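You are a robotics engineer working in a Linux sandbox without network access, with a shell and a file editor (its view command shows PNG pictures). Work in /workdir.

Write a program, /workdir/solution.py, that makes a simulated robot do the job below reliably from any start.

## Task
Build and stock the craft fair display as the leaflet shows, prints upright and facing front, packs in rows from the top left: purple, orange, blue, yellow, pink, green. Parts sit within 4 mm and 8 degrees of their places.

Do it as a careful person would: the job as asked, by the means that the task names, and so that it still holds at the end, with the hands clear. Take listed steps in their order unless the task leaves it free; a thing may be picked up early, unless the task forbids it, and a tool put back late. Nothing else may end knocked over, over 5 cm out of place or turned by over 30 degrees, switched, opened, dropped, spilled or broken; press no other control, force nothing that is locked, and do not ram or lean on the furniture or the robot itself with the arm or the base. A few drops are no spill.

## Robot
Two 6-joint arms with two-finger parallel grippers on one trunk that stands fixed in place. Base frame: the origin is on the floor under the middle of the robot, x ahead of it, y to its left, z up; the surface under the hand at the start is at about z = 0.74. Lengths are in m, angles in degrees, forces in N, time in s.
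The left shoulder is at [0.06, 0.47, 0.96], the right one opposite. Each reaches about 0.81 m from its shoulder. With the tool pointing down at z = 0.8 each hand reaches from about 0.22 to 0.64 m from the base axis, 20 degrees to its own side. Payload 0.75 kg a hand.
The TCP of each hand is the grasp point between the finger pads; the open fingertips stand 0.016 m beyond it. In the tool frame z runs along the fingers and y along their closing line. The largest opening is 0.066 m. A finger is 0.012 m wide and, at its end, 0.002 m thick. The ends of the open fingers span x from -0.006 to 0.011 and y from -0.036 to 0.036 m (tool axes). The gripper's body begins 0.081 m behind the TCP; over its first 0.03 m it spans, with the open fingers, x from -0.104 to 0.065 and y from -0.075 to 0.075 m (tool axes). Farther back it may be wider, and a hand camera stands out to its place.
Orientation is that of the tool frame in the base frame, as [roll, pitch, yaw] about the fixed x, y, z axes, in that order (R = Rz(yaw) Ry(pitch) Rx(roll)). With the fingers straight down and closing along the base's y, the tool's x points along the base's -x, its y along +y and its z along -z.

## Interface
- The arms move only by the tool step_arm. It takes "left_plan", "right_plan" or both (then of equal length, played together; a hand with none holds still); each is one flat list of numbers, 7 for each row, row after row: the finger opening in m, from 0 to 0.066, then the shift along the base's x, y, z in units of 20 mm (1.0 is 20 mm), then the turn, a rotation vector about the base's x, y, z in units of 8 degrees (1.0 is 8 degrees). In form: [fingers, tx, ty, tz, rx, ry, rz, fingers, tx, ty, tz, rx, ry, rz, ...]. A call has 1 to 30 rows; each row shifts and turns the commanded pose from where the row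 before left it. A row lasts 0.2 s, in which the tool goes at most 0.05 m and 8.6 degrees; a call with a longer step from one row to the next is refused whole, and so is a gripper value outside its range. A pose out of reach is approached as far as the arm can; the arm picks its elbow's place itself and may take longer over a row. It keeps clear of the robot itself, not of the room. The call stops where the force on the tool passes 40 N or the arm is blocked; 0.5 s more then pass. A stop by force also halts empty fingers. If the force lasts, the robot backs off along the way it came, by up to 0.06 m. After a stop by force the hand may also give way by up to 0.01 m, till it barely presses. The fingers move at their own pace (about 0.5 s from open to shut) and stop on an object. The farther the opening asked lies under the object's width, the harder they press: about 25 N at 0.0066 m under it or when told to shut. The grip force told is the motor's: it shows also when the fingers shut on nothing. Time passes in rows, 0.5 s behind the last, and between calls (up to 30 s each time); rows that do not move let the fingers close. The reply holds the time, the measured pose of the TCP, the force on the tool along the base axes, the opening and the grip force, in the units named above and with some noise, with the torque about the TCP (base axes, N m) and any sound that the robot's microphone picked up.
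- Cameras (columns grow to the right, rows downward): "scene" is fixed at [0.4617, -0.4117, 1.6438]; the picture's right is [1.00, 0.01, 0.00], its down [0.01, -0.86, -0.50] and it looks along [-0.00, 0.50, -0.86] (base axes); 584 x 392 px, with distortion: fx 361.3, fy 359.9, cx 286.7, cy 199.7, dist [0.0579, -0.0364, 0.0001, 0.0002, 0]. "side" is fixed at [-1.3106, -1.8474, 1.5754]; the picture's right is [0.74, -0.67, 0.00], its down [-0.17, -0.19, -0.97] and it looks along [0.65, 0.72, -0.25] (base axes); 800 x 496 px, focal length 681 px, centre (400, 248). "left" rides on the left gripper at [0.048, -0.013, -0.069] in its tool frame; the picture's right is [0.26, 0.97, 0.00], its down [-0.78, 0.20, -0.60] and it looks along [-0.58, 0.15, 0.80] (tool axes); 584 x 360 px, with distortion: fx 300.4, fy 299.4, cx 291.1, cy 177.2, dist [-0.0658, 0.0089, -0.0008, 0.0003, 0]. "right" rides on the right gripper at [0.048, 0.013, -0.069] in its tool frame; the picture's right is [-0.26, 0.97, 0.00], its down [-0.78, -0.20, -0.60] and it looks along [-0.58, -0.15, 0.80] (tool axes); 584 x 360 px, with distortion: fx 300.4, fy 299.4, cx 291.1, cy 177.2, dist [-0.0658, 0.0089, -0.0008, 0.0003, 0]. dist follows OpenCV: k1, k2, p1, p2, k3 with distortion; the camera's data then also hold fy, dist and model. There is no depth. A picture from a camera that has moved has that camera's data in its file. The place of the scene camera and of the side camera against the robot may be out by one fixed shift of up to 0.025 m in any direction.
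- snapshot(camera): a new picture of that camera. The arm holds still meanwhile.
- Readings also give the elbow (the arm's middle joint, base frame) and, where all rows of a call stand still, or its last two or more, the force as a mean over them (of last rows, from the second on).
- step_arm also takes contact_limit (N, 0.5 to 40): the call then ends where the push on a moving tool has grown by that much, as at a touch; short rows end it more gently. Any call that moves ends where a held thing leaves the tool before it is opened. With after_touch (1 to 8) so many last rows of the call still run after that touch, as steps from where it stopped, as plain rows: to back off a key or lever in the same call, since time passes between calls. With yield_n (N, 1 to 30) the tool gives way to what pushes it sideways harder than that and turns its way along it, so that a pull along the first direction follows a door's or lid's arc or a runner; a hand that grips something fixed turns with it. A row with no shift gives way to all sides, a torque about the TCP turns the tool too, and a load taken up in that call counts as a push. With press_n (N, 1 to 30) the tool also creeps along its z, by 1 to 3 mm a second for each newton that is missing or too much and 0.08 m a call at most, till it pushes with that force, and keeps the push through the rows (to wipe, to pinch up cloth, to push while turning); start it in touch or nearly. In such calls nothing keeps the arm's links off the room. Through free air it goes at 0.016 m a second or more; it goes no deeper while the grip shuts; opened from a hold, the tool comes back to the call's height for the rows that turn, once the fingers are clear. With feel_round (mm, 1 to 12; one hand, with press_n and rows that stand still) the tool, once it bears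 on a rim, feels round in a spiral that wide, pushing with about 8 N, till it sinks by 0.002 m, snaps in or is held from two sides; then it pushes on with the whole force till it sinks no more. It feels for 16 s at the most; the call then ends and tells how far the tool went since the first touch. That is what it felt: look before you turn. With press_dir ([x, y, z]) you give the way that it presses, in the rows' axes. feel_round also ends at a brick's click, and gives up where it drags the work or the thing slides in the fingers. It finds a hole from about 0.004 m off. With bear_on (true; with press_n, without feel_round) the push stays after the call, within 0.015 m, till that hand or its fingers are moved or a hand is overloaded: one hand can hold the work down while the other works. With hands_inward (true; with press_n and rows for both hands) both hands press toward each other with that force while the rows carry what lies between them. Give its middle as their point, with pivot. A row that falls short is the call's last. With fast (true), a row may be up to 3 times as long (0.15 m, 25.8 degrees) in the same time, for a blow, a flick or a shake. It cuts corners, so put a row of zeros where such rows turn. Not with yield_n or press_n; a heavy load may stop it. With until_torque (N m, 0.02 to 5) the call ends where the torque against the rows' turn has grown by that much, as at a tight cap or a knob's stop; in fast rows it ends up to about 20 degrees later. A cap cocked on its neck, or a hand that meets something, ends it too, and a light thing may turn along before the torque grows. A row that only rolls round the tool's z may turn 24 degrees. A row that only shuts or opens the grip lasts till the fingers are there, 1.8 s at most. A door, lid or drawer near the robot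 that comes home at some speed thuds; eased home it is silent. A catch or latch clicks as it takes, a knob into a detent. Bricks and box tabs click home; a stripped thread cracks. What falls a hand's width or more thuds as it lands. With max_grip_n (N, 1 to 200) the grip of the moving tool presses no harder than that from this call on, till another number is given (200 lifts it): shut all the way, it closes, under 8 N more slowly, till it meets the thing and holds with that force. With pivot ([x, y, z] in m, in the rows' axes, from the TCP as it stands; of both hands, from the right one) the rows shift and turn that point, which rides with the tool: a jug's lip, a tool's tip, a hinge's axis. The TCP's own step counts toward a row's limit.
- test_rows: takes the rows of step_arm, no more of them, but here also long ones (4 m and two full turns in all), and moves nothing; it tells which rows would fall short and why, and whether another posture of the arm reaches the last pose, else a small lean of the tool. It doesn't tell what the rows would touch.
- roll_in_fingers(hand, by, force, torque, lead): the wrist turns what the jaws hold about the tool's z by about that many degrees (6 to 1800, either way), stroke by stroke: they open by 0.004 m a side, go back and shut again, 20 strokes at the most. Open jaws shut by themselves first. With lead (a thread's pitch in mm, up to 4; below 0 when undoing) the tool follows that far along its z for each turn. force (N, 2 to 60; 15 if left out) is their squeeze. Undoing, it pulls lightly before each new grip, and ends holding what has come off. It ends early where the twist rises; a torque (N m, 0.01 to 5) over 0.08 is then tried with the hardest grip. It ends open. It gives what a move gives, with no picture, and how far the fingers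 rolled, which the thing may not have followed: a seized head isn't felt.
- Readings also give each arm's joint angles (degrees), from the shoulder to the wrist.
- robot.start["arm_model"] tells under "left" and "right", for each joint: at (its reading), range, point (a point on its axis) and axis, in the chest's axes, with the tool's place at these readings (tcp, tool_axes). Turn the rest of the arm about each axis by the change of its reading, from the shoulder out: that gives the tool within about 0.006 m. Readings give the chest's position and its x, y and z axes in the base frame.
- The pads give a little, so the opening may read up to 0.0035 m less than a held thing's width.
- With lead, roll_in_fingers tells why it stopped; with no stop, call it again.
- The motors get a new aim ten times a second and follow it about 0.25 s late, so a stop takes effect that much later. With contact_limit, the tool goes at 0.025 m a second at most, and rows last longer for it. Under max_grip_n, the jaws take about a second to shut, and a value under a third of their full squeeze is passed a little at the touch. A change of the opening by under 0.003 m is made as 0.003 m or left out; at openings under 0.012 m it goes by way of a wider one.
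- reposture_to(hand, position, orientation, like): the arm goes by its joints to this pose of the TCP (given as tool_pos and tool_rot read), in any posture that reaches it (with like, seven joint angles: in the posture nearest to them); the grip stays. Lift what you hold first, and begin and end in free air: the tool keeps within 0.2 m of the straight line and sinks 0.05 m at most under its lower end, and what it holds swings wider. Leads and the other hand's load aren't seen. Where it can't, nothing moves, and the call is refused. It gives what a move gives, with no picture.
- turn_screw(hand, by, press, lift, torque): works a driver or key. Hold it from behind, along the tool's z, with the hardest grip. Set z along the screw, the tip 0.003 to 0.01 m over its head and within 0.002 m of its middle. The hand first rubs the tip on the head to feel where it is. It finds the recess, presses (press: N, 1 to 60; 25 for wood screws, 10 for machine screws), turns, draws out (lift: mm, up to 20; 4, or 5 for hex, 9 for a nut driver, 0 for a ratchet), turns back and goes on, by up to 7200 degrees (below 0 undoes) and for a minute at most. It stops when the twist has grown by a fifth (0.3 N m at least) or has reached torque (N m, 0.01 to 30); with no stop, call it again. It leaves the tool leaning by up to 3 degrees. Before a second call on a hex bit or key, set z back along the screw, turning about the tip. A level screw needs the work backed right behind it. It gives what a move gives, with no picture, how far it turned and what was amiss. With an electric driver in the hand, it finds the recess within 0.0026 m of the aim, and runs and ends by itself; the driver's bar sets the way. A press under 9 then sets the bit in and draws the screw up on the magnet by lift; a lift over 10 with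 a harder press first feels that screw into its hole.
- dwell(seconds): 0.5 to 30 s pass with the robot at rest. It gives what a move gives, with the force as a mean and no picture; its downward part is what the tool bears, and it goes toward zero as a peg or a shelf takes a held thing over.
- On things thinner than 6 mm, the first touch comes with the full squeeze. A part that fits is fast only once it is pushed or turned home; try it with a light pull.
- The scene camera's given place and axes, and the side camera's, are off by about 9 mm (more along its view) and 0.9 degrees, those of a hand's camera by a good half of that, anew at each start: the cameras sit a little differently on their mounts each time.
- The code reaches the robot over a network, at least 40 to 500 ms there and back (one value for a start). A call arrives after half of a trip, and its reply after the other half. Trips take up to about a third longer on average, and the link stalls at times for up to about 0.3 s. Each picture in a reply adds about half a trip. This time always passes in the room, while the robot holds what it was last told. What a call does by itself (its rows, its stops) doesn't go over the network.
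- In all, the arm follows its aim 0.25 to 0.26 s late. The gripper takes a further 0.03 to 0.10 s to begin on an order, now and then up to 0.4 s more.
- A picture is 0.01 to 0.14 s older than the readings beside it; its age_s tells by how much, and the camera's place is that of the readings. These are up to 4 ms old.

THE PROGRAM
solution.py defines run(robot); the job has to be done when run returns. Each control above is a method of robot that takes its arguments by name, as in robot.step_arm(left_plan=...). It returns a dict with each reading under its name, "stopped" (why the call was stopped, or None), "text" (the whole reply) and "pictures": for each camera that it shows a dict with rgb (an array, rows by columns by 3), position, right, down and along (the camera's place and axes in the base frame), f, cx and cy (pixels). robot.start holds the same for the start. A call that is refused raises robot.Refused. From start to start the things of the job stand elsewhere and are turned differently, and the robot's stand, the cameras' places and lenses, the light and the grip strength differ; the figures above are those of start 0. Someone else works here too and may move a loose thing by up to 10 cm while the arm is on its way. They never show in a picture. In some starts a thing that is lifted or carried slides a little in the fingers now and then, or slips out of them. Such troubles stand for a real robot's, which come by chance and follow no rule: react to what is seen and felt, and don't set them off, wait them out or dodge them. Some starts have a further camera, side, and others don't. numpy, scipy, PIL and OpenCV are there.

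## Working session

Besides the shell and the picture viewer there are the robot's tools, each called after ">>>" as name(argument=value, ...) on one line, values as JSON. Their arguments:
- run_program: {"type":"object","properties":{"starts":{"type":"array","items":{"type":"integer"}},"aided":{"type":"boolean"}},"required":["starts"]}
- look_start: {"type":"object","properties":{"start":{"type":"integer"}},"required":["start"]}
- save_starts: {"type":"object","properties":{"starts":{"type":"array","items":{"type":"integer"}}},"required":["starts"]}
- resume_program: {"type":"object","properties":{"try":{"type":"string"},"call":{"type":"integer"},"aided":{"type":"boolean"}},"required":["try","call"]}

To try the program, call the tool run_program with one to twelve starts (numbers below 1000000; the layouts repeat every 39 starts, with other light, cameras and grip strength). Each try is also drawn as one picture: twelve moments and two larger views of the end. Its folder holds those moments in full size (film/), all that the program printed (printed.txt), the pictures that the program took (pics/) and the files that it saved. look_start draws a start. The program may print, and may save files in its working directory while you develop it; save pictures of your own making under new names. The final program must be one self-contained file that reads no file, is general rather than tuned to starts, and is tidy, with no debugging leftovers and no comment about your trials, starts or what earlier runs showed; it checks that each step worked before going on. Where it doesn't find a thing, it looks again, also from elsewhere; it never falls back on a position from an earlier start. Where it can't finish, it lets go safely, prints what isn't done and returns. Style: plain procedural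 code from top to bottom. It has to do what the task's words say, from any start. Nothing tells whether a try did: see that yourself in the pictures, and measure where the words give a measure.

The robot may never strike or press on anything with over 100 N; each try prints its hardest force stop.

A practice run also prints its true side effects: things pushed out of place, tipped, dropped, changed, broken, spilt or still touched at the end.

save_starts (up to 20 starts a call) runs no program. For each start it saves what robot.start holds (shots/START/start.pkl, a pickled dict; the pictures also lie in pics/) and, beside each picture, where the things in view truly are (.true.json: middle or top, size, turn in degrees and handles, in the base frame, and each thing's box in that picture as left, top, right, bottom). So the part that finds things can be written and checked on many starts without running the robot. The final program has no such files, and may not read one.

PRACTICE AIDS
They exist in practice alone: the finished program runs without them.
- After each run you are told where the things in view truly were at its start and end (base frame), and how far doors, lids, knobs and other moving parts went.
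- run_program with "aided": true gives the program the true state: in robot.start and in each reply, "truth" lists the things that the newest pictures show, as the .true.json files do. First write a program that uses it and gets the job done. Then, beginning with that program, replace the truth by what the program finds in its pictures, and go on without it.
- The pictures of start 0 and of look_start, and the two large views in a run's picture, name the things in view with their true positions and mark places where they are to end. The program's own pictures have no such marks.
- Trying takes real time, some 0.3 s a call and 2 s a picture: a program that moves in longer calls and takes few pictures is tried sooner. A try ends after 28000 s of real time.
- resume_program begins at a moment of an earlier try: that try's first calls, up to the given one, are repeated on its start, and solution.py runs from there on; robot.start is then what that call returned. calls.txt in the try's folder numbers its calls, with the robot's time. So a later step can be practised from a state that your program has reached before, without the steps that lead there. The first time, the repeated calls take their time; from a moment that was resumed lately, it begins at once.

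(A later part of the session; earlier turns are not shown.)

```bash
cd /workdir && cat src/60_look.py
```

```text
# ---------------------------------------------------------------- looking

DOUBT = {'stored': [0.6, 0.6, 0.3, 1.5, 1.5, 0.8], 'placed': [1, 1, 0.8, 2, 2, 1], 'loose': [3, 3, 1.5, 2, 2, 2.5],
         'held': [4, 0.8, 4, 1.5, 4, 1.5]}
UNTRIED_WAYS = np.array([0, -6, -6, -6.0])


class Setback(Exception):
    """A step did not come off; the job looks afresh and tries again."""


def on_table(world):
    return [p for p in world.parts if p.state in ('stored', 'loose', 'placed')]


def finger_items(chain, width):
    return [item(finger_shape(k), chain + [node(frame(Y * k * width / 2))], 'finger') for k in (-1, 1)]


def table_items(world, chain=()):
    return ([item(shape, chain, name) for name, shape in world.fixtures.items()]
            + [item(p.kind.shape, [*chain, *p.chain], p.name) for p in on_table(world)])


def arm_items(world, looking=None):
    items = []
    for arm in world.arms:
        items += finger_items([arm.node], arm.width)
        items += [item(shape, [node(F)], 'arm') for shape, F in zip(link_shapes(), arm_frames(arm, arm.q))]
        if arm is not looking:
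            items.append(item(palm_shape(arm.side), [arm.node], 'arm'))
        if arm.part:
            items.append(item(arm.part.kind.shape, arm.part.chain, arm.part.name))
    return items


def frozen(view, items):
    """The view with its camera, and these items, held as they are now."""
    return Bag(rgb=view.rgb, lens=view.lens, chain=[node(chain_frame(view.chain))],
               arms=[item(it.shape, [node(chain_frame(it.chain))], 'arm') for it in items])


def known_names(world):
    return set(world.fixtures) | {p.name for p in world.parts if p.state in ('stored', 'placed')}


def doubt(n, sigma, level=False):
    """Give a node a fresh prior about where it is now; with level, sigma is along the board's axes."""
    axes = carry_over(frame(R=n.T[:3, :3])) if level else np.eye(6)
    n.T0, n.cov = n.T, axes @ np.diag(np.square(sigma)) @ axes.T


def doubt_part(part):
    """Give a part a fresh prior; a loose one that lies nearly level is likely to lie quite level."""
    doubt(part.node, DOUBT[part.state], level=part.state != 'held')
    T = part.node.T
    up = T[:3, np.abs(T[2, :3]).argmax()]
    tilt = np.cross(up * np.sign(up[2]), Z)
    if part.state == 'loose' and length(tilt) < 0.2:
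        part.node.T0 = T @ from_six(np.r_[0, 0, 0, np.degrees(tilt @ T[:3, :3])])


def share_found(m, names):
    """The share of the named things' visible edge that the pictures bear out, and how much of it is visible."""
    rows = np.isin(m.name, list(names)) & ~m.faint if m else np.zeros(0, bool)
    return (m.found[rows].mean() if rows.any() else 0), rows.sum()


def evidence(m, part):
    """How much more of the part's edge is borne out than would be by chance."""
    return (m.found - np.where(m.faint, 0.35, 0.5) * part.kind.clarity)[m.name == part.name].sum() if m else -np.inf


def sees(m, part, least=0.6):
    share, amount = share_found(m, [part.name])
    return share > least * part.kind.clarity and amount >= 12


def refutes(m, part):
    share, amount = share_found(m, [part.name])
    return share < (0.45 if part.state == 'loose' else 0.35) * part.kind.clarity and amount >= 25


def hand_view(world, arm):
    picture = world.robot.snapshot(camera=arm.name)['pictures'][arm.name]
    camera = read_camera(picture)
    arm.stated_mounts.append(to_six(inv(arm.reading) @ camera))
    take_pose(arm, camera @ inv(from_six(np.median(arm.stated_mounts, 0))))
    arm.plan = [arm.q]
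    return make_view(picture, [arm.node, arm.mount])


def seek(views, part, tools, known, searches, plain=0.86):
    """Search for the part near where it is thought to be, and farther off if it isn't plainly there.
    Each search has a reach, and an angle by which the part may have swivelled in the fingers."""
    free, best, first = [*tools, part.node], None, part.node.T
    for reach, swivel in searches:
        if swivel:
            part.node.T = part.node.T0 = spin(1, swivel) @ first
        m = fit(views, free, known | {part.name}, int(40 + 160 * reach), 3, tools, reach)
        if best is None or evidence(m, part) > evidence(best[0], part) + 3 * reach + 12 * bool(swivel):
            best = m, [(n.T, n.T0) for n in free]
        for n, poses in zip(free, best[1]):
            n.T, n.T0 = poses
        if sees(best[0], part, (plain if reach < 1 else min(plain, 0.75) if reach < 2 and not swivel else 0.65) / part.kind.clarity):
            break
    return best[0]


def tell_way(views, part, tools, known):
    """Try the ways round in which the part looks nearly the same, and keep the one that this look
    and the earlier ones bear out best."""
    last, free = part.chain[-1], [*tools, part.node]
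    first, trials, worths = [(n.T, n.T0) for n in [last, *free]], [], []
    for way in [np.eye(4), *part.kind.lookalikes]:
        for n, poses in zip([last, *free], first):
            n.T, n.T0 = poses
        last.T, last.T0 = last.T @ way, last.T0 @ way
        worths.append(evidence(fit(views, free, known | {part.name}, 0), part))
        trials.append([(n.T, n.T0) for n in [last, *free]])
    part.ways = 0.7 * part.ways + np.maximum(np.array(worths) - max(worths), -40)
    best = part.ways.argmax()
    part.ways = np.roll(part.ways - part.ways.max(), -best)
    for n, poses in zip([last, *free], trials[best]):
        n.T, n.T0 = poses


def look(world, arms, parts=(), tries=30, touching=()):
    """Take a picture with each arm, and fit these arms and the parts to it, the first part most thoroughly.
    Gives the measurement, or None if the pictures don't show what is known to be there."""
    views = [hand_view(world, arm) for arm in arms]
    for view, arm in zip(views, arms):
        view.items = table_items(world) + arm_items(world, arm)
    everything = [*parts, *(p for p in on_table(world) if all(p is not q for q in parts))]
    before = [p.node.T for p in everything]
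    for p in everything:
        doubt_part(p)
    carriers = [arm for arm in world.arms if any(arm is a for a in arms) or any(arm.part is p for p in parts)]
    for arm in carriers:
        doubt_tool(arm)
        if any(arm is a for a in touching):
            arm.node.cov = arm.node.cov + np.diag(np.square(spread(0.8, 0.3)))
    tools, known = [arm.node for arm in carriers], known_names(world) - {p.name for p in parts}
    fit(views, tools, known, tries, 2)
    for p in parts[1:]:
        seek(views, p, tools, known, [(0.8, 0)])
    for p in parts[:1]:
        swivels = [(1, a * k) for a in (20, 40, 60, 80) for k in (-1, 1) if p.state == 'held']
        m = seek(views, p, tools, known, [(0.25, 0), (1, 0), (0.4, 0), (2.5, 0), *swivels])
        if p.kind.lookalikes and sees(m, p, 0.55):
            tell_way(views, p, tools, known)
    m = fit(views, tools + [p.node for p in everything], known | {p.name for p in everything}, 0)
    share, amount = share_found(m, known)
    sound = m is not None and (share > 0.55 or amount < 40)
    for k, (p, T) in enumerate(zip(everything, before)):
        if k >= len(parts) or not sound or not sees(m, p, 0.55):
            p.node.T = T
    for arm in carriers:
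        if not sound:
            arm.node.T = arm.node.T0
        elif all(arm is not a for a in touching):
            learn_errors(arm)
    if sound:
        m.views = [frozen(view, arm_items(world, arm)) for view, arm in zip(views, arms)]
    return m if sound else None


def calibrate_cameras(world):
    """Find how each hand's camera sits, from the outline of its fingers against the bright room."""
    views = {arm.name: [] for arm in world.arms}
    for k, (bend, opening) in enumerate([(45, 66), (45, 36), (25, 66), (60, 50), (30, 30), (70, 66)]):
        for arm in world.arms:
            set_opening(arm, opening)
            follow(arm, [arm.q, np.r_[PARKED[:4], bend, 25 * (k // 2)]])
        play(world)
        sure = k > 0
        for arm in world.arms:
            view = hand_view(world, arm)
            view.chain, view.items = [arm.mount], finger_items([], arm.width)
            views[arm.name].append(view)
            if k > 0:
                arm.mount.T = arm.mount.T0
                m = fit(views[arm.name], [arm.mount], tries=200, rounds=4)
                sure &= m is not None and m.found.mean() > 0.5 and np.sqrt(np.diag(m.cov)[:3]).max() < 0.7
        if sure:
            return


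# ---------------------------------------------------------------- finding the board and the loose parts

MAT_HEIGHT = 748
CELL, FIELD = 3.0, ((-260, 280), (-570, 570))


def cells(x, y, step):
    return np.stack(np.meshgrid(np.arange(*x, step), np.arange(*y, step), 0.0, indexing='ij'), -1)[:, :, 0]


def survey_view(view):
    """Note for each second pixel which known item it shows and how far off that is,
    and for each pixel whether known things account for an edge there."""
    h, w = view.rgb.shape[:2]
    pixels = np.stack(np.meshgrid(np.arange(0, w, 2), np.arange(0, h, 2)), -1)
    depth, which = cast(view, pixel_rays(view, pixels))
    view.depth = cv2.erode(np.minimum(depth, 1e4).astype(np.float32).reshape(pixels.shape[:2]), np.ones((3, 3)))
    view.shows = np.array([it.name for it in view.items] + [''])[which].reshape(pixels.shape[:2])
    view.tones = np.array([it.shape.tone for it in view.items] + [MIXED])[which].reshape(pixels.shape[:2])
    view.white = np.median(view.rgb[::2, ::2][view.shows == 'table'], 0) if (view.shows == 'table').sum() > 200 else np.full(3, 180.0)
    busy = np.kron(~np.isin(view.shows, ['table', 'mat', 'base', '']), np.ones((2, 2), np.uint8))
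    edged = [k for k, it in enumerate(view.items) if len(it.shape.p)]
    if edged:
        busy[tuple(np.round(edge_samples(view, edged, 1.5).pixel).astype(int).T[::-1])] = 1
    view.accounted = cv2.dilate(busy, np.ones((4, 4)))
    return view


def accounted(view, pixels):
    return cv2.remap(view.accounted, pixels.astype(np.float32), None, cv2.INTER_NEAREST) > 0


def laid_out(view, points):
    """The colours at a grid of points, which of them are in plain view, and their pixels."""
    local = put(inv(chain_frame(view.chain)), points)
    pixels = project(view, local).astype(np.float32)
    depth = cv2.remap(view.depth, pixels / 2, None, cv2.INTER_NEAREST)
    return colours_at(view, pixels), in_picture(view, pixels) & (local[..., 2] > 20) & (local[..., 2] < depth + 6), pixels


def peaks(score, count, apart):
    """The rows and columns of the highest peaks of a map."""
    tops = np.argwhere(score >= cv2.dilate(score, np.ones((apart, apart))))
    return tops[np.argsort(-score[tuple(tops.T)])[:count]]


def scene_view(world, picture):
    """A picture of the scene camera, in the robot's frame."""
    for arm in world.arms:
        place_arm(arm, arm.shoulder)
    return frozen(make_view(picture, [node(read_camera(picture))]), arm_items(world))


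def find_board(world, views):
    """Find the mat and the base in the scene camera's pictures, and tell the arms where they stand."""
    step, stated, total, count = 5, chain_frame(views[0].chain), 0, 1e-6
    area, patch = cells((50, 900), (-650, 850), step) + MAT_HEIGHT * Z, cells((-250, 250), (-500, 500), step)
    for view in views:
        view.items = view.arms
        survey_view(view)
        colours, plain, _ = laid_out(view, area)
        bright = colours.mean(2) / np.percentile(colours.mean(2)[plain], 75)
        total, count = total + (np.clip(bright, 0.3, 0.8) - 0.55) * plain, count + plain
    yaws, matches = np.arange(-12, 13, 3), []
    for yaw in yaws:
        local = patch @ turn(Z, yaw)
        off_mat, off_base = box_distance(world.fixtures['mat'], local - Z), box_distance(world.fixtures['base'], local + Z)
        pattern = np.where(off_mat > 0, 1.0 * (off_mat < 30), -0.5) + 1.5 * (off_base == 0)
        matches.append(cv2.matchTemplate((total / count).astype(np.float32), pattern.astype(np.float32), cv2.TM_CCORR))
    best = 0.5, None
    for i, j in peaks(np.max(matches, 0), 4, 9):
        yaw = yaws[np.array(matches)[:, i, j].argmax()]
        board = node(frame(area[i, j] - patch[0, 0], turn(Z, yaw)), [20, 20, 20, 0.8, 0.8, 2])
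        for view in views:
            view.items = view.arms + table_items(world, [board])
        share = share_found(fit(views, [board], known_names(world), 300, 4), ['mat', 'base'])[0]
        if share > best[0]:
            best = share, board.T
        if share > 0.75:
            break
    if best[1] is None:
        return False
    R = turn(Z, to_six(best[1])[5])
    board = frame((stated[:3, 3] - R @ put(inv(best[1]), stated[:3, 3])) * [1, 1, 0] + MAT_HEIGHT * Z, R)
    for arm in world.arms:
        place_arm(arm, inv(board) @ arm.shoulder)
    return True


def furnish(world, views):
    for view in views:
        view.items = table_items(world) + view.arms


def survey(world, views):
    furnish(world, views)
    for view in views:
        survey_view(view)


def ground_under(world, points):
    """The height of the table, the mat or the base under the points."""
    over = [box_distance(world.fixtures[name], points * [1, 1, 0] + z * Z) == 0 for name, z in (('base', 1), ('mat', -1))]
    return np.select(over, [14, 0], -8)


def hue_and_strength(view, colours):
    """Hue in degrees and strength of colours, as they would be in white light."""
    hsv = cv2.cvtColor((colours / view.white * view.white.mean()).reshape(-1, 1, 3).astype(np.float32), cv2.COLOR_RGB2HSV)
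    hsv = hsv.reshape(colours.shape)
    return hsv[..., 0], hsv[..., 1] * np.clip((hsv[..., 2] - 50) / 40, 0, 1)


def likeness(view, colours, hue):
    found, strength = hue_and_strength(view, colours)
    return np.exp(-(((found - hue + 180) % 360 - 180) / 22) ** 2) * np.clip(strength / 0.3, 0, 1) ** 2


def colour_votes(views, part):
    """How much of each of the packs' colours the part shows."""
    votes = np.full(len(PACK_HUES), 0.1)
    for view in views:
        colours = view.rgb[::2, ::2][view.shows == part.name]
        if len(colours):
            votes += [likeness(view, colours, hue).sum() for hue in PACK_HUES.values()]
    return votes / votes.sum()


def outline_guesses(world, views, kind, rest, count):
    """Poses at which the pictures show an outline like that of the part's top, when it lies turned by rest."""
    low = put(rest, np.vstack(kind.shape.solids))[:, 2].min()
    rest = raised(rest, -low)
    rest[:2, 3] -= put(rest, kind.shape.centre)[:2]
    points, along = put(rest, kind.shape.p), kind.shape.along @ rest[:3, :3].T
    top = (points[:, 2] > points[:, 2].max() - 0.5) & (np.abs(along[:, 2]) < 0.1)
    area = cells(*FIELD, CELL)
    area[..., 2] = ground_under(world, area)
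    total, weight = 0, 1.0
    for view in views:
        colours, plain, pixels = laid_out(view, area + points[:, 2].max() * Z)
        gx, gy = (cv2.Sobel(np.log(colours + 40), cv2.CV_32F, *d) / 4 for d in ((0, 1), (1, 0)))
        slope = ((gx + 1j * gy) ** 2).mean(2)
        plain = cv2.erode((plain & ~accounted(view, pixels)).astype(np.uint8), np.ones((3, 3)))
        total, weight = total + plain * slope / (np.abs(slope) + 0.1 ** 2), weight + plain
    field = cv2.GaussianBlur(np.dstack([(total / weight).real, (total / weight).imag]).astype(np.float32), (0, 0), 0.8)
    half, yaws, matches = int(kind.shape.radius / CELL) + 2, np.arange(0, 360, 2.0), []
    field = cv2.copyMakeBorder(field, *[half] * 4, cv2.BORDER_CONSTANT)
    for R in turn(Z, yaws):
        across = -((along[top] @ R.T) @ [1, 1j, 0]) ** 2
        pattern = np.zeros((2 * half + 1, 2 * half + 1, 2), np.float32)
        np.add.at(pattern, tuple(np.round((points[top] @ R.T)[:, :2] / CELL + half).astype(int).T), np.c_[across.real, across.imag])
        matches.append(cv2.matchTemplate(field, pattern, cv2.TM_CCORR))
    best, way = np.max(matches, 0), np.argmax(matches, 0)
    return [frame(area[i, j], turn(Z, yaws[way[i, j]])) @ rest for i, j in peaks(best, count, 7)]


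def spray_guesses(world, views, kind, rest, count):
    """Poses at which the pictures show purple where the spray's collar and cap would be."""
    rest = raised(rest, -put(rest, corners((-17, 17), (-17, 17), (0, 58)))[:, 2].min())
    rest[:2, 3] -= put(rest, 84 * Z)[:2]
    area = cells(*FIELD, CELL)
    area[..., 2] = ground_under(world, area)
    total, weight = 0, 2.0
    for view, height in itertools.product(views, (70, 76, 92)):
        colours, plain, pixels = laid_out(view, area + put(rest, height * Z))
        bare = cv2.remap(np.isin(view.shows, [*world.fixtures, '']).astype(np.uint8), pixels / 2, None, cv2.INTER_NEAREST)
        total, weight = total + likeness(view, colours, PACK_HUES['purple']) * plain * bare, weight + plain * bare
    score = cv2.GaussianBlur((total / weight).astype(np.float32), (0, 0), 2.5)
    return [frame(area[i, j], R) @ rest for i, j in peaks(score, count, 9) if score[i, j] > 0.08
            for R in turn(Z, np.arange(0, 360, 22.5))]


def tone_match(view, tone):
    """For each second pixel, how far its colour is of that tone."""
    colours = view.rgb[::2, ::2]
    hue, strength = hue_and_strength(view, colours)
    wooden = np.clip(strength / 0.1 - 1, 0, 1) * np.clip(3 - np.abs(hue - 37) / 6, 0, 1)
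    bright = np.clip((colours.mean(2) / view.white.mean() - 0.35) / 0.15, 0, 1)
    return wooden if tone == WOODEN else (1 - wooden) * (1 - bright if tone == DARK else bright)


def signs_of(views, tone, points):
    """How far the views agree that something unknown of that tone fills each point, and that an edge runs through it."""
    body, rim, count = 0, 0, 1.0
    for view in views:
        match, news = tone_match(view, tone), (view.tones != (tone or LIGHT)) & (view.tones != MIXED)
        slope = sum(cv2.Sobel(np.log(view.rgb + 40), cv2.CV_32F, *d) ** 2 for d in ((0, 1), (1, 0))).mean(2)
        edges = cv2.GaussianBlur(slope / (slope + 0.4 ** 2) * (view.accounted == 0), (0, 0), 2)[::2, ::2]
        maps = np.dstack([match * np.where(news, 1, 0.05) - 2 * (1 - match), edges]).astype(np.float32)
        _, plain, pixels = laid_out(view, points)
        values = cv2.remap(maps, pixels / 2, None, cv2.INTER_LINEAR) * plain[..., None]
        body, rim, count = body + values[..., 0], rim + values[..., 1], count + plain
    return np.where(count > 1, body / count, -0.5), rim / count


def leaning_guesses(world, views, kind, count):
    """Poses of any tilt in which the part fills what the views show of its tone, with its edges on theirs."""
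    rng, step, shape = np.random.default_rng(world.effort), 5, kind.shape
    space = cells(*FIELD, step)[:, :, None] + np.arange(-10, 180, step)[:, None] * Z
    body, rim = (v.reshape(space.shape[:3]) for v in signs_of(views, shape.tone, space.reshape(len(space), -1, 3)))
    inside = rng.permutation(kind.cloud.bundles.reshape(-1, 3))[:120] - shape.centre
    outline = rng.permutation(shape.p[shape.rule == 0] if (shape.rule == 0).any() else shape.p)[:120] - shape.centre

    def worth(poses):
        total = 0
        for values, points, weight in ((body, inside, 1), (rim, outline, RIMW)):
            index = np.moveaxis(put(poses, points) - space[0, 0, 0], -1, 0) / step
            total = total + weight * map_coordinates(values, index, order=1 if len(poses) < 500 else 0, cval=-0.5).mean(1)
        return total

    likely = np.argsort(-gaussian_filter(np.maximum(body, 0) + RIMW * rim, 2).ravel())[:3000]
    poses = frame(space.reshape(-1, 3)[likely], Rotation.random(len(likely), rng).as_matrix())
    for stride in np.geomspace(25, 2, 8):
        best = worth(poses)
        for _ in range(25):
            tried = poses @ from_six(rng.normal(size=(len(poses), 6)) * stride * rng.random((len(poses), 6)) ** 2)
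            found = worth(tried)
            poses[found > best], best = tried[found > best], np.maximum(found, best)
        poses = poses[np.argsort(-best)[:int(0.6 * len(poses))]]
    chosen = []
    for pose in poses:
        if len(chosen) < count and all(length(put(pose, outline) - put(T, outline)).max() > 14 for T in chosen):
            chosen.append(pose)
    DBG[:] = [worth, body, rim]
    return [pose @ frame(-shape.centre) for pose in chosen]


def try_pose(world, views, part, pose, state='loose'):
    """Fit the part to the views from a guess. Gives the evidence for it, whether that suffices, and the pose."""
    set_down(part, pose, state)
    half = part.kind.shape.half
    doubt(part.node, np.r_[4, 4, 4, np.clip(230 / np.sqrt(half @ half - half ** 2), 2, 12)] if state == 'loose' else DOUBT[state])
    furnish(world, views)
    m = fit(views, [part.node], {part.name}, 40)
    part.state, part.ways = 'missing', UNTRIED_WAYS
    for v in np.unique(m.view) if m and state == 'loose' and part.sort != 'spray' else ():
        m.name[np.flatnonzero(m.view == v)[accounted(views[v], m.pixel[None, m.view == v])[0]]] = ''
    return evidence(m, part), sees(m, part, 0.65) and evidence(m, part) > 12, part.node.T, state


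def stands_free(world, part, pose, state):
    """Whether the part could be at this pose without going through anything else."""
    others = [p for p in on_table(world) if p is not part]
    points, middle = put(raised(pose, 2), part.kind.cloud.bundles), put(pose, part.kind.shape.centre)
    solids = [(shape, np.eye(4)) for shape in world.fixtures.values()] + bulks(others) if state == 'loose' else []
    return (all(distance_to(shape, put(inv(T), points)).min() > -2.5 for shape, T in solids)
            and all(length(put(pose_of(p), p.kind.shape.centre) - middle) > 12 for p in others if p.kind is part.kind))


def find_parts(world, views, jobs):
    """Search the views for the missing parts: first where they belong, then everywhere."""
    def take_best(part, guesses):
        found = [try_pose(world, views, part, pose, state) for pose, state in guesses
                 if stands_free(world, part, raised(pose, 13 * (state == 'loose')), state)]
        for _, enough, pose, state in sorted(found, key=lambda f: -f[0]):
            if enough and stands_free(world, part, pose, state):
                set_down(part, pose, state)
                return survey(world, views)

    survey(world, views)
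    for part in [p for p in world.parts if p.state == 'missing' and p.seen]:
        places = [part.home] * bool(part.home) + [job for job in jobs if job.sort == part.sort and not job.part]
        take_best(part, [(place.goal, place.state) for place in places])
    for sort, kind in world.kinds.items():
        search, count = (spray_guesses, 2) if sort == 'spray' else (outline_guesses, 4)
        for part in [p for p in world.parts if p.sort == sort and p.state == 'missing']:
            for rests in kind.rests:
                if part.state == 'missing':
                    take_best(part, [(pose, 'loose') for rest in rests for pose in search(world, views, kind, rest, count)])
            if part.state == 'missing':
                break
```

```bash
cd /workdir && cat src/90_run.py src/80_skill.py
```

```text
# ---------------------------------------------------------------- the job

MOST_STEPS, MOST_SETBACKS = 80, 7


def make_part(world, kind, name, pose=None):
    part = Bag(kind=world.kinds[kind], sort=kind, name=name, state='missing', node=node(np.eye(4)), job=None, colour=None,
               home=None, seen=False, ways=UNTRIED_WAYS)
    part.chain = [part.node]
    if pose is not None:
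        set_down(part, pose, 'stored')
        part.home = Bag(goal=pose, state='stored', rests_on=[])
    return part


def set_down(part, pose, state):
    part.node, part.state = node(pose), state
    part.chain = [part.node]


def make_world(robot):
    world = Bag(robot=robot, fixtures=fixture_shapes(), kinds=part_kinds(), effort=0,
                room=room_shapes(), stand=block((-300, 190), (-600, 600), (600, 838), DARK),
                arms=[make_arm(robot.start, 'left', -1), make_arm(robot.start, 'right', 1)])
    world.parts = [make_part(world, 'side', f'side {k + 1}', frame(p)) for k, p in enumerate(RACKS)]
    world.parts += [make_part(world, 'pack', f'pack {k + 1}', frame(p)) for k, p in enumerate(PACK_HOLDERS)]
    world.parts += [make_part(world, 'shelf', f'shelf {k + 1}') for k in range(3)]
    world.parts += [make_part(world, 'sign', 'sign', frame(SIGN_HOLDER)), make_part(world, 'spray', 'spray'),
                    make_part(world, 'tag', 'tag', frame(TAG_HOLDER))]
    return world


def make_jobs():
    """The leaflet's steps, in its order."""
    def job(name, sort, goal, rests_on=(), colour=None):
        return Bag(name=name, sort=sort, goal=goal, rests_on=list(rests_on), colour=colour, state='placed', part=None,
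                   askew=False, setbacks=0)

    sides = [job(f'{name} side', 'side', frame((0, y, 3))) for name, y in zip(('left', 'right'), SIDE_SLOTS)]
    shelves = [job(f'{name} shelf', 'shelf', frame((x, 0, z - NOTCH_DEPTH)), sides)
               for name, (x, z) in zip(('bottom', 'middle', 'top'), STEPS)]
    packs = []
    for k, colour in enumerate(PACK_HUES):
        shelf = shelves[2 - k // 2]
        slot = shelf.goal @ frame((0, 40 - 80 * (k % 2), SHELF_HEIGHT - PACK_DEPTH))
        packs.append(job(f'{colour} pack', 'pack', slot, [shelf], colour))
    return [*sides, *shelves, job('sign', 'sign', frame(SIGN_SLOT), sides), *packs,
            job('tester spray', 'spray', frame(POCKET, turn(Z, -90))), job('price tag', 'tag', frame(TAG_SLOT))]


def plan_held(world, arm, job, ends):
    """How the held part gets to its goal: straight from this hand, with its way round, or by a handover."""
    part, grip = arm.part, held_grip(arm)
    costs = [station_costs(arm, part.kind, grip, job.goal @ spin(2, t), part.kind.depth + HOVER, standing(world))[0][0]
             for t in part.kind.turns]
    limit = min(min(costs), 90)
    plan = Bag(taken=None, way=part.kind.turns[np.argmin(costs)]) if min(costs) < 90 else None
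    for twice in (False, True):
        if limit > ends[arm.name].cost.min() + 3 * HANDOVER_COST * (1 + twice) or plan is None:
            found = plan_from(world, part, arm, grip, np.zeros(1), arm.q[None], ends, limit, twice)
            if found:
                plan, limit = found, found.cost
    if plan is None:
        raise Setback(f'no way to bring the {part.name} to its place')
    return plan


def holder(world):
    return next((arm for arm in world.arms if arm.part), None)


def ends_of(world, part, job):
    return ends_for(world, part, job.goal, part.kind.depth + HOVER, standing(world, part))


def bring(world, job, ends):
    """Bring the held part to the job's goal, from hand to hand if need be."""
    for _ in range(4):
        plan = plan_held(world, holder(world), job, ends)
        if not plan.taken:
            return put_in(world, holder(world), job, plan.way)
        hand_over(world, plan)
    raise Setback('no grip reaches the place')


def put_back(world, jobs):
    """Put the held part into its holder, or else on a free spot of the mat."""
    part = holder(world).part
    place = part.home or free_spot(world, jobs, part)
    bring(world, place, ends_of(world, part, place))


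def surroundings_at(world, jobs, part):
    """What will stand on the table when the part's turn comes at the latest."""
    earlier = jobs[:max(k for k, job in enumerate(jobs) if job.sort == part.sort)]
    staying = [p for p in on_table(world) if p is not part and all(p.sort != job.sort for job in earlier)]
    return fixed(world) + bulks(staying) + [(world.kinds[job.sort].bulk, job.goal) for job in earlier]


def ease(world, part, pose, obstacles):
    """The price of the easiest grip on the part."""
    return min(100, *((cost + grip_costs(part.kind, grips)).min() for _, grips, cost, _ in ways_to_take(world, part, pose, obstacles)))


def in_the_way(world, jobs, part):
    """Whether the part lies where the display is to stand, or would be shut in by it."""
    pose, room = pose_of(part), np.full(1, 20.0)
    close_in(room, part.kind.cloud, pose[None], [(world.kinds[job.sort].bulk, job.goal) for job in jobs if not job.part])
    return room[0] < 20 or ease(world, part, pose, surroundings_at(world, jobs, part)) > ease(world, part, pose, standing(world, part)) + 12


def free_spot(world, jobs, part):
    """A place on the mat where the part can stand till it is needed."""
    rng, count = np.random.default_rng(world.effort), 400
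    poses = frame(rng.uniform([-165, -410, 0], [20, 410, 0], (count, 3)), turn(Z, -90 * (part.sort == 'spray')))
    room = np.minimum(420 - np.abs(poses[:, 1, 3]) - part.kind.shape.half[1] + 60, 75)
    close_in(room, part.kind.cloud, poses, standing(world, part)[2:] + [(world.kinds[job.sort].bulk, job.goal) for job in jobs])
    order = np.argsort(np.abs(poses[:, 1, 3] - pose_of(part)[1, 3]) / 30 + 30 * (np.abs(poses[:, 1, 3]) < 180) - room)
    later = surroundings_at(world, jobs, part)
    pose = next((poses[k] for k in order[:10] if room[k] > 15 and ease(world, part, poses[k], later) < 8), poses[order[0]])
    return Bag(goal=pose, state='loose', rests_on=[])


def carry(world, plan, place, ends):
    pick_up(world, plan)
    if plan.taken:
        hand_over(world, plan)
    bring(world, place, ends)


def clear_the_way(world, jobs, job):
    """Move a loose part to a free spot if the job would shut it in. Tells whether one was moved."""
    for part in on_table(world):
        if part.state == 'loose' and not part.home and part.sort != job.sort and in_the_way(world, jobs, part):
            place = free_spot(world, jobs, part)
            ends = ends_of(world, part, place)
            plan = plan_pick(world, [part], ends, 60)
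            if plan:
                carry(world, plan, place, ends)
                return True
    return False


def do_job(world, jobs, job):
    def suits(part):
        return part.sort == job.sort and part.colour == job.colour and not part.job

    if holder(world) and (not suits(holder(world).part) or job.setbacks % 4 == 3):
        put_back(world, jobs)
    if holder(world):
        part = holder(world).part
        bring(world, job, ends_of(world, part, job))
    elif job.setbacks < 3 and clear_the_way(world, jobs, job):
        return
    else:
        parts = [p for p in on_table(world) if suits(p)]
        if not parts:
            raise Setback('the part is not found')
        urgent = [p for p in parts if p.state != 'stored' and len(parts) > 1 and in_the_way(world, jobs, p)]
        ends = ends_of(world, (urgent or parts)[0], job)
        plan = plan_pick(world, urgent, ends) or plan_pick(world, parts, ends)
        if plan is None:
            raise Setback('no way to take the part')
        part = plan.part
        carry(world, plan, job, ends)
    job.part, job.askew, part.job = part, False, job


def overview(world, views, times, reach=0, tries=30):
    """Add views from above till each spot of the mat, and as far as reach around it, is in so many of them."""
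    spots = cells((-205 - reach / 5, 160 + reach * 0.7), (-450 - reach, 460 + reach), 28)
    spots[..., 2] = ground_under(world, spots) + 20
    for step in range(5):
        survey(world, views)
        short = (np.full(spots.shape[:2], times) - sum(laid_out(view, spots)[1] for view in views)).clip(0)
        short *= np.all([distance_to(shape, put(inv(T), spots)) > 12 for shape, T in standing(world)[3:]], 0)
        arms = []
        for arm in world.arms:
            points = np.repeat(spots.reshape(-1, 3), (short * (spots[..., 1] * arm.side < 0)).ravel(), 0)
            other, world.effort = other_arm(world, arm), world.effort + 1
            if len(points) > 5 * times or (tries > 100 and len(arm.fixes) < 3):
                points = points if len(points) else spots.reshape(-1, 3)
                q = find_view(world, arm, points[::1 + len(points) // 200], 330, 450, swept_by(other, other.plan[-1:]), (50, 90), 3)
                if q is not None:
                    go_empty(world, arm, q, WIDE_OPEN)
                    arms.append(arm)
        if not arms:
            break
        move(world)
        for arm in arms:
            m = look(world, [arm], tries=tries)
            views += m.views if m else []
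    return views


def get_bearings(world):
    """Learn how the cameras sit and where the arms stand at the board. Gives views of the whole table."""
    scenes = [scene_view(world, world.robot.start['pictures']['scene'])]
    calibrate_cameras(world)
    for attempt in range(4):
        scenes.append(scene_view(world, world.robot.snapshot(camera='scene')['pictures']['scene']))
        if find_board(world, scenes):
            views = overview(world, [], 2, tries=400)
            if all(len(arm.fixes) >= 2 for arm in world.arms):
                return views
        for arm in world.arms:
            follow(arm, [arm.q, PARKED - [25, 15 + 8 * attempt, 0, 0, 0, 0]])
        move(world)
    raise Setback('the board is not found')


def review(world, jobs, views):
    """Check the parts on the table against the views, and which of the jobs are done."""
    for part in on_table(world):
        was, state = pose_of(part), part.state
        doubt_part(part)
        furnish(world, views)
        m = seek(views, part, [], set(), [(0.25, 0), (1, 0), (3, 0)], 0.86 if state == 'loose' else 0.62)
        shift = length(put(pose_of(part), part.kind.cloud.bundles) - put(was, part.kind.cloud.bundles)).max()
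        if not sees(m, part) or (state != 'loose' and shift < 3):
            set_down(part, was, 'missing' if refutes(m, part) else state)
        part.seen = True
    for job in reversed(jobs):
        fitting = [p for p in on_table(world) if p.sort == job.sort and p.colour == job.colour and in_place(p, job)]
        laden = job.part and any(j.part and any(job is under for under in j.rests_on) for j in jobs)
        job.part, job.askew = fitting[0] if fitting else job.part if laden else None, not fitting
        if job.part:
            set_down(job.part, way_round(job.part, job.goal), 'placed')
    for part in world.parts:
        part.job = next((job for job in jobs if job.part is part), None)


def tell_colours(world, views):
    packs = [p for p in on_table(world) if p.sort == 'pack' and p.state != 'placed']
    taken = [p.colour for p in world.parts if p.sort == 'pack' and p.state in ('placed', 'held')]
    survey(world, views)
    votes = np.array([colour_votes(views, p) for p in packs]).reshape(-1, len(PACK_HUES))
    for i, j in zip(*linear_sum_assignment(votes - 9 * np.isin(list(PACK_HUES), taken), maximize=True)):
        packs[i].colour = list(PACK_HUES)[j]


def take_stock(world, jobs, views=None):
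    """Look over the whole table, and from further places for as long as a part is missing."""
    views = views or overview(world, [], 1)
    for times in (2, 3, None):
        review(world, jobs, views)
        find_parts(world, views, jobs)
        tell_colours(world, views)
        if times is None or all(p.state != 'missing' for p in world.parts):
            return review(world, jobs, views)
        overview(world, views, times, 100)


def build(world, jobs):
    take_stock(world, jobs, get_bearings(world))
    stale = False
    for _ in range(MOST_STEPS):
        job = next((job for job in jobs if not job.part), None)
        try:
            if stale or job is None:
                get_clear(world)
                if not holder(world):
                    take_stock(world, jobs)
                stale = False
                if all(job.part for job in jobs):
                    return
            elif job.setbacks >= MOST_SETBACKS:
                return
            else:
                world.effort = job.setbacks
                do_job(world, jobs, job)
        except Setback as setback:
            print(f'{job.name if job else "last check"}: {setback}')
            stale, world.effort = True, world.effort + 1
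            if job:
                job.setbacks += 1


def withdraw(world, jobs):
    """Put down what is still held, and take the hands clear of the table."""
    for world.effort in range(3):
        try:
            get_clear(world)
            if holder(world):
                put_back(world, jobs)
            for arm in world.arms:
                travel(world, arm, PARKED)
            return move(world)
        except Setback as setback:
            print(f'withdrawing: {setback}')


def run(robot):
    world, jobs = make_world(robot), make_jobs()
    try:
        build(world, jobs)
    except Setback as setback:
        print(setback)
    withdraw(world, jobs)
    undone = [job.name for job in jobs if not job.part or job.askew]
    print('Not done: ' + ', '.join(undone) if undone else 'The display is built and stocked.')


# ---------------------------------------------------------------- handling

def move(world, touching=()):
    """Play the queued rows. A stop or a lost part is a setback."""
    stopped = play(world, touching)
    for arm in world.arms:
        if arm.part and arm.width < 0.5 * arm.held_width:
            part, arm.grip_width = let_go(arm, 'missing'), None
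            raise Setback(f'the {part.name} has slipped out')
    if stopped:
        raise Setback(f'stopped: {stopped}')


def take_hold(arm, part, grip):
    """Note that the part rides on the arm now; the pads have centred it and set it square to them."""
    nominal = inv(grip.T[0] @ frame(PAD))
    slip = to_six(inv(arm.node.T @ frame(PAD)) @ pose_of(part) @ inv(nominal)) * [1, 0, 1, 0, 1, 0]
    part.node, part.state = node(from_six(slip)), 'held'
    part.chain = [arm.node, node(frame(PAD)), part.node, node(nominal)]
    arm.part, arm.held_width = part, arm.width


def let_go(arm, state):
    part, arm.part = arm.part, None
    set_down(part, pose_of(part), state)
    return part


def stand_off(arm, T, width, obstacles, least=BACK):
    """How far behind the grip T the hand is clear, and whether its fingers can open wide there."""
    backs = np.arange(BACK, 115, 12.0)
    q = joints_for(arm, np.array([drawn_back(T, back) for back in backs]))
    narrow, wide = (room_for(arm, q, obstacles, 18, opening) for opening in (opening_for(width), WIDE_OPEN))
    usable = np.cumprod(np.r_[True, (np.isfinite(posture_cost(q)) & (narrow > 2.5))[1:]])
    k = np.argmax(usable * (100 + narrow + 4 * (wide > 14) - 0.06 * np.abs(backs - least)))
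    return backs[k], WIDE_OPEN if wide[k] > 14 else opening_for(width)


def go_empty(world, arm, goal, opening, then=()):
    """Queue a move of an empty hand; its fingers open further only at the end."""
    arm.opening = min(arm.opening, opening)
    travel(world, arm, goal, then)
    arm.opening = opening
    for row in arm.rows[-2:]:
        row[0] = opening / 1000
    pause(arm, 1)


def close_on(world, arm, part, grip):
    """Put the open fingers round the part and shut them. Tells whether they have stopped on it."""
    T, width = pose_of(part) @ grip.lean @ grip.T[0], grip.width[0]
    tips, spare = corners((-5, 10), (0,), (-5, 16)), opening_for(width) - width
    arm.grip_width = width
    set_opening(arm, opening_for(width), 1)
    glide(arm, drawn_back(T, 27))
    move(world)
    line_up(world, arm, drawn_back(T, 27), tips, T[:3, :3], [3, np.clip(spare / 4, 1.2, 2.5), 6], 3)
    glide(arm, T, 8)
    move(world)
    line_up(world, arm, T, tips, T[:3, :3], [2, min(spare / 5, 1.2), 2], 2 + 2 * bool(grip.sink))
    if grip.sink:
        glide(arm, drawn_back(T, -grip.sink), 3)
        move(world, [arm])
    set_opening(arm, 0, 2)
    move(world, [arm])
    return -4 < arm.width - width < 3 and arm.width > 0.8


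def back_off(world, arm):
    """Open the fingers and draw them straight back till they are clear."""
    width, other, arm.grip_width = arm.grip_width, other_arm(world, arm), None
    set_opening(arm, opening_for(width), 2)
    move(world, [arm])
    back = stand_off(arm, arm.node.T, width, standing(world) + swept_by(other, [other.q]))[0]
    glide(arm, drawn_back(arm.node.T, back), 12)
    move(world)


def pick_up(world, plan):
    arm, part, grip = plan.arm, plan.part, plan.grip
    T, lift = pose_of(part) @ grip.lean @ grip.T[0], lift_for(part)
    back, opening = stand_off(arm, T, grip.width[0], standing(world), BACK + 12)
    go_empty(world, arm, joints_for(arm, drawn_back(T, back)), opening, [joints_for(arm, T)])
    move(world)
    nearby = [p for p in on_table(world) if p.state == 'loose' and p is not part
              and distance_to(p.kind.bulk, put(inv(pose_of(p)) @ T, PAD)) < 180]
    was, m = pose_of(part), look(world, [arm], [part] + nearby)
    if not sees(m, part):
        set_down(part, was, part.state)
        if part.state != 'stored' or not m or refutes(m, part):
            raise Setback(f'the {part.name} is not seen where it was')
    if world.effort < 2 and any(refutes(m, p) for p in nearby):
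        raise Setback('something has been moved')
    cost = station_costs(arm, part.kind, grip, pose_of(part), lift, standing(world, part))[0][0]
    if gap(was, pose_of(part))[1] > 30 or cost > 3 * plan.cost + 20:
        raise Setback(f'the {part.name} needs another grip')
    if not close_on(world, arm, part, grip):
        raise Setback(f'the grip on the {part.name} has missed')
    take_hold(arm, part, grip)
    glide(arm, raised(arm.node.T, lift), 8)
    move(world)


def hand_over(world, plan):
    giver, taker, part, grip = plan.arm, other_arm(world, plan.arm), plan.part, plan.taken
    T, meeting = plan.meeting @ grip.T[0], joints_for(giver, plan.meeting @ inv(in_hand(giver)))
    back, opening = stand_off(taker, T, grip.width[0], standing(world) + swept_by(giver, [meeting]), BACK + 24)
    travel(world, giver, meeting, [meeting])
    go_empty(world, taker, joints_for(taker, drawn_back(T, back)), opening)
    move(world)
    if not sees(look(world, [taker, giver], [part]), part):
        raise Setback(f'the {part.name} is not seen in the hand')
    if gap(plan.meeting, pose_of(part))[1] > 30 or hands_room(giver, held_grip(giver), grip)[0] < 2:
        raise Setback(f'the {part.name} has slid too far to be handed over')
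    if not close_on(world, taker, part, grip):
        raise Setback(f'the other hand has missed the {part.name}')
    let_go(giver, 'held')
    take_hold(taker, part, grip)
    back_off(world, giver)


def aim_of(job):
    """The job's goal, shifted as far as what it rests on stands off its own place."""
    shifts = [np.zeros(3)] * (not job.rests_on)
    for under in job.rests_on:
        point, half = job.goal[:3, 3].copy(), under.part.kind.shape.half[1]
        point[1] = np.clip(point[1], *around(under.goal[1, 3], half))
        shifts.append(put(pose_of(under.part) @ inv(under.goal), point) - point)
    return frame(np.mean(shifts, 0) * [1, 1, 0]) @ job.goal


def way_round(part, goal):
    """Of the part's equal ways round, the pose that is nearest to the goal."""
    return min((pose_of(part) @ spin(2, t) for t in part.kind.turns), key=lambda T: gap(T, goal)[1])


def in_place(part, job):
    points, T = np.vstack([part.kind.seat, part.kind.shape.centre]), way_round(part, job.goal)
    return length(put(T, points) - put(job.goal, points)).max() < 3.8 and gap(T, job.goal)[1] < 7


def watch_post(world, watcher, points, others):
    """A posture from which an empty hand's camera sees the points."""
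    for near, far in [(130, 230), (230, 380)]:
        q = find_view(world, watcher, points, near, far, others)
        if q is not None:
            return q
    raise Setback('no place to look from')


def put_in(world, arm, job, way):
    """Lower the held part into its place while the other hand watches, let go, and look how it sits."""
    part, kind, watcher = arm.part, arm.part.kind, other_arm(world, arm)
    supports = [under.part for under in job.rests_on]
    gates = [0] if job.state == 'loose' else kind.gates

    def tool_for(height):
        return raised(aim_of(job), height) @ spin(2, way) @ inv(in_hand(arm))

    def observe(touching=()):
        was, m = pose_of(part), look(world, [watcher, arm], [part] + supports, touching=touching)
        if gap(was, pose_of(part))[1] > 30:
            raise Setback(f'the {part.name} is held another way round')
        if not touching and any(refutes(m, p) for p in supports):
            raise Setback(f'what the {part.name} is to rest on is not in its place')
        return sees(m, part, 0.55)

    def miss():
        return put(pose_of(part) @ spin(2, -way), kind.seat) - put(aim_of(job), kind.seat)

    def lower(T, touching=()):
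        glide(arm, T, 4)
        move(world, touching)

    def pass_gate(gate):
        nudge = np.zeros(3)
        for radius in (0, 0, 1.5, 0, 2.5):
            T = frame(nudge) @ tool_for(max(gate - 7, -2.5))
            if radius:
                add_rows(arm, joints_for(arm, frame(radius * turn(Z, np.arange(1, 9) * 60.0) @ X) @ T))
            lower(T, [arm])
            if miss()[:, 2].mean() < max(gate - 4, 1.8):
                return True
            nudge = np.clip(nudge - 0.8 * miss().mean(0) * [1, 1, 0], -3, 3)
        return False

    above = tool_for(gates[0] + HOVER)
    poses = [stand_by(arm, above, standing(world)), above, tool_for(0), drawn_back(tool_for(0), BACK)]
    stops = list(joints_for(arm, np.array(poses)))
    points = put(raised(job.goal, gates[0] + 4), np.vstack([kind.seat, kind.shape.centre]))
    post = watch_post(world, watcher, points, swept_by(arm, stops))
    travel(world, arm, stops[0], stops, post)
    go_empty(world, watcher, post, WIDE_OPEN)
    move(world)
    for attempt in range(4):
        if not observe():
            raise Setback(f'the {part.name} is not seen in the hand')
        glide(arm, tool_for(gates[0] + HOVER), 10)
        lower(tool_for(gates[0] + 11))
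        for k in range(4):
            lower(tool_for(gates[0] + 5 - min(k, 1)))
            if np.abs(miss()[:, :2]).max() < 0.9 + 0.3 * k:
                break
        if all(pass_gate(gate) for gate in gates) and miss()[:, 2].mean() > 1.8:
            lower(tool_for(-2), [arm])
        if observe([arm]) and miss()[:, 2].max() < max(gates[-1] - 4, 2.2) and np.abs(miss()[:, :2]).max() < 4.5:
            break
        glide(arm, raised(arm.node.T, gates[0] + HOVER - miss()[:, 2].min()), 8)
        move(world)
    else:
        raise Setback(f'the {part.name} does not go in')
    if miss()[:, 2].min() > 2.5:
        lower(tool_for(-1), [arm])
    let_go(arm, job.state)
    set_down(part, way_round(part, job.goal), job.state)
    back_off(world, arm)
    m = look(world, [watcher, arm], [part] + supports)
    if job.state != 'loose' and not (sees(m, part, 0.55) and in_place(part, job)):
        raise Setback(f'the {part.name} does not sit right')


def get_clear(world):
    """After a setback: take open fingers off what they are round, and lift what is held clear of the rest."""
    for arm in world.arms:
        arm.rows, arm.plan = [], [arm.q]
    for arm in world.arms:
        if arm.grip_width and not arm.part:
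            back_off(world, arm)
    for arm in world.arms:
        if arm.part:
            lifts, room = np.arange(0, 70, 6.0), np.full(12, 10.0)
            close_in(room, arm.part.kind.cloud, frame(lifts[:, None] * Z) @ pose_of(arm.part), standing(world))
            if room.argmax():
                glide(arm, raised(arm.node.T, lifts[room.argmax()] + 6), 8)
                move(world)
```

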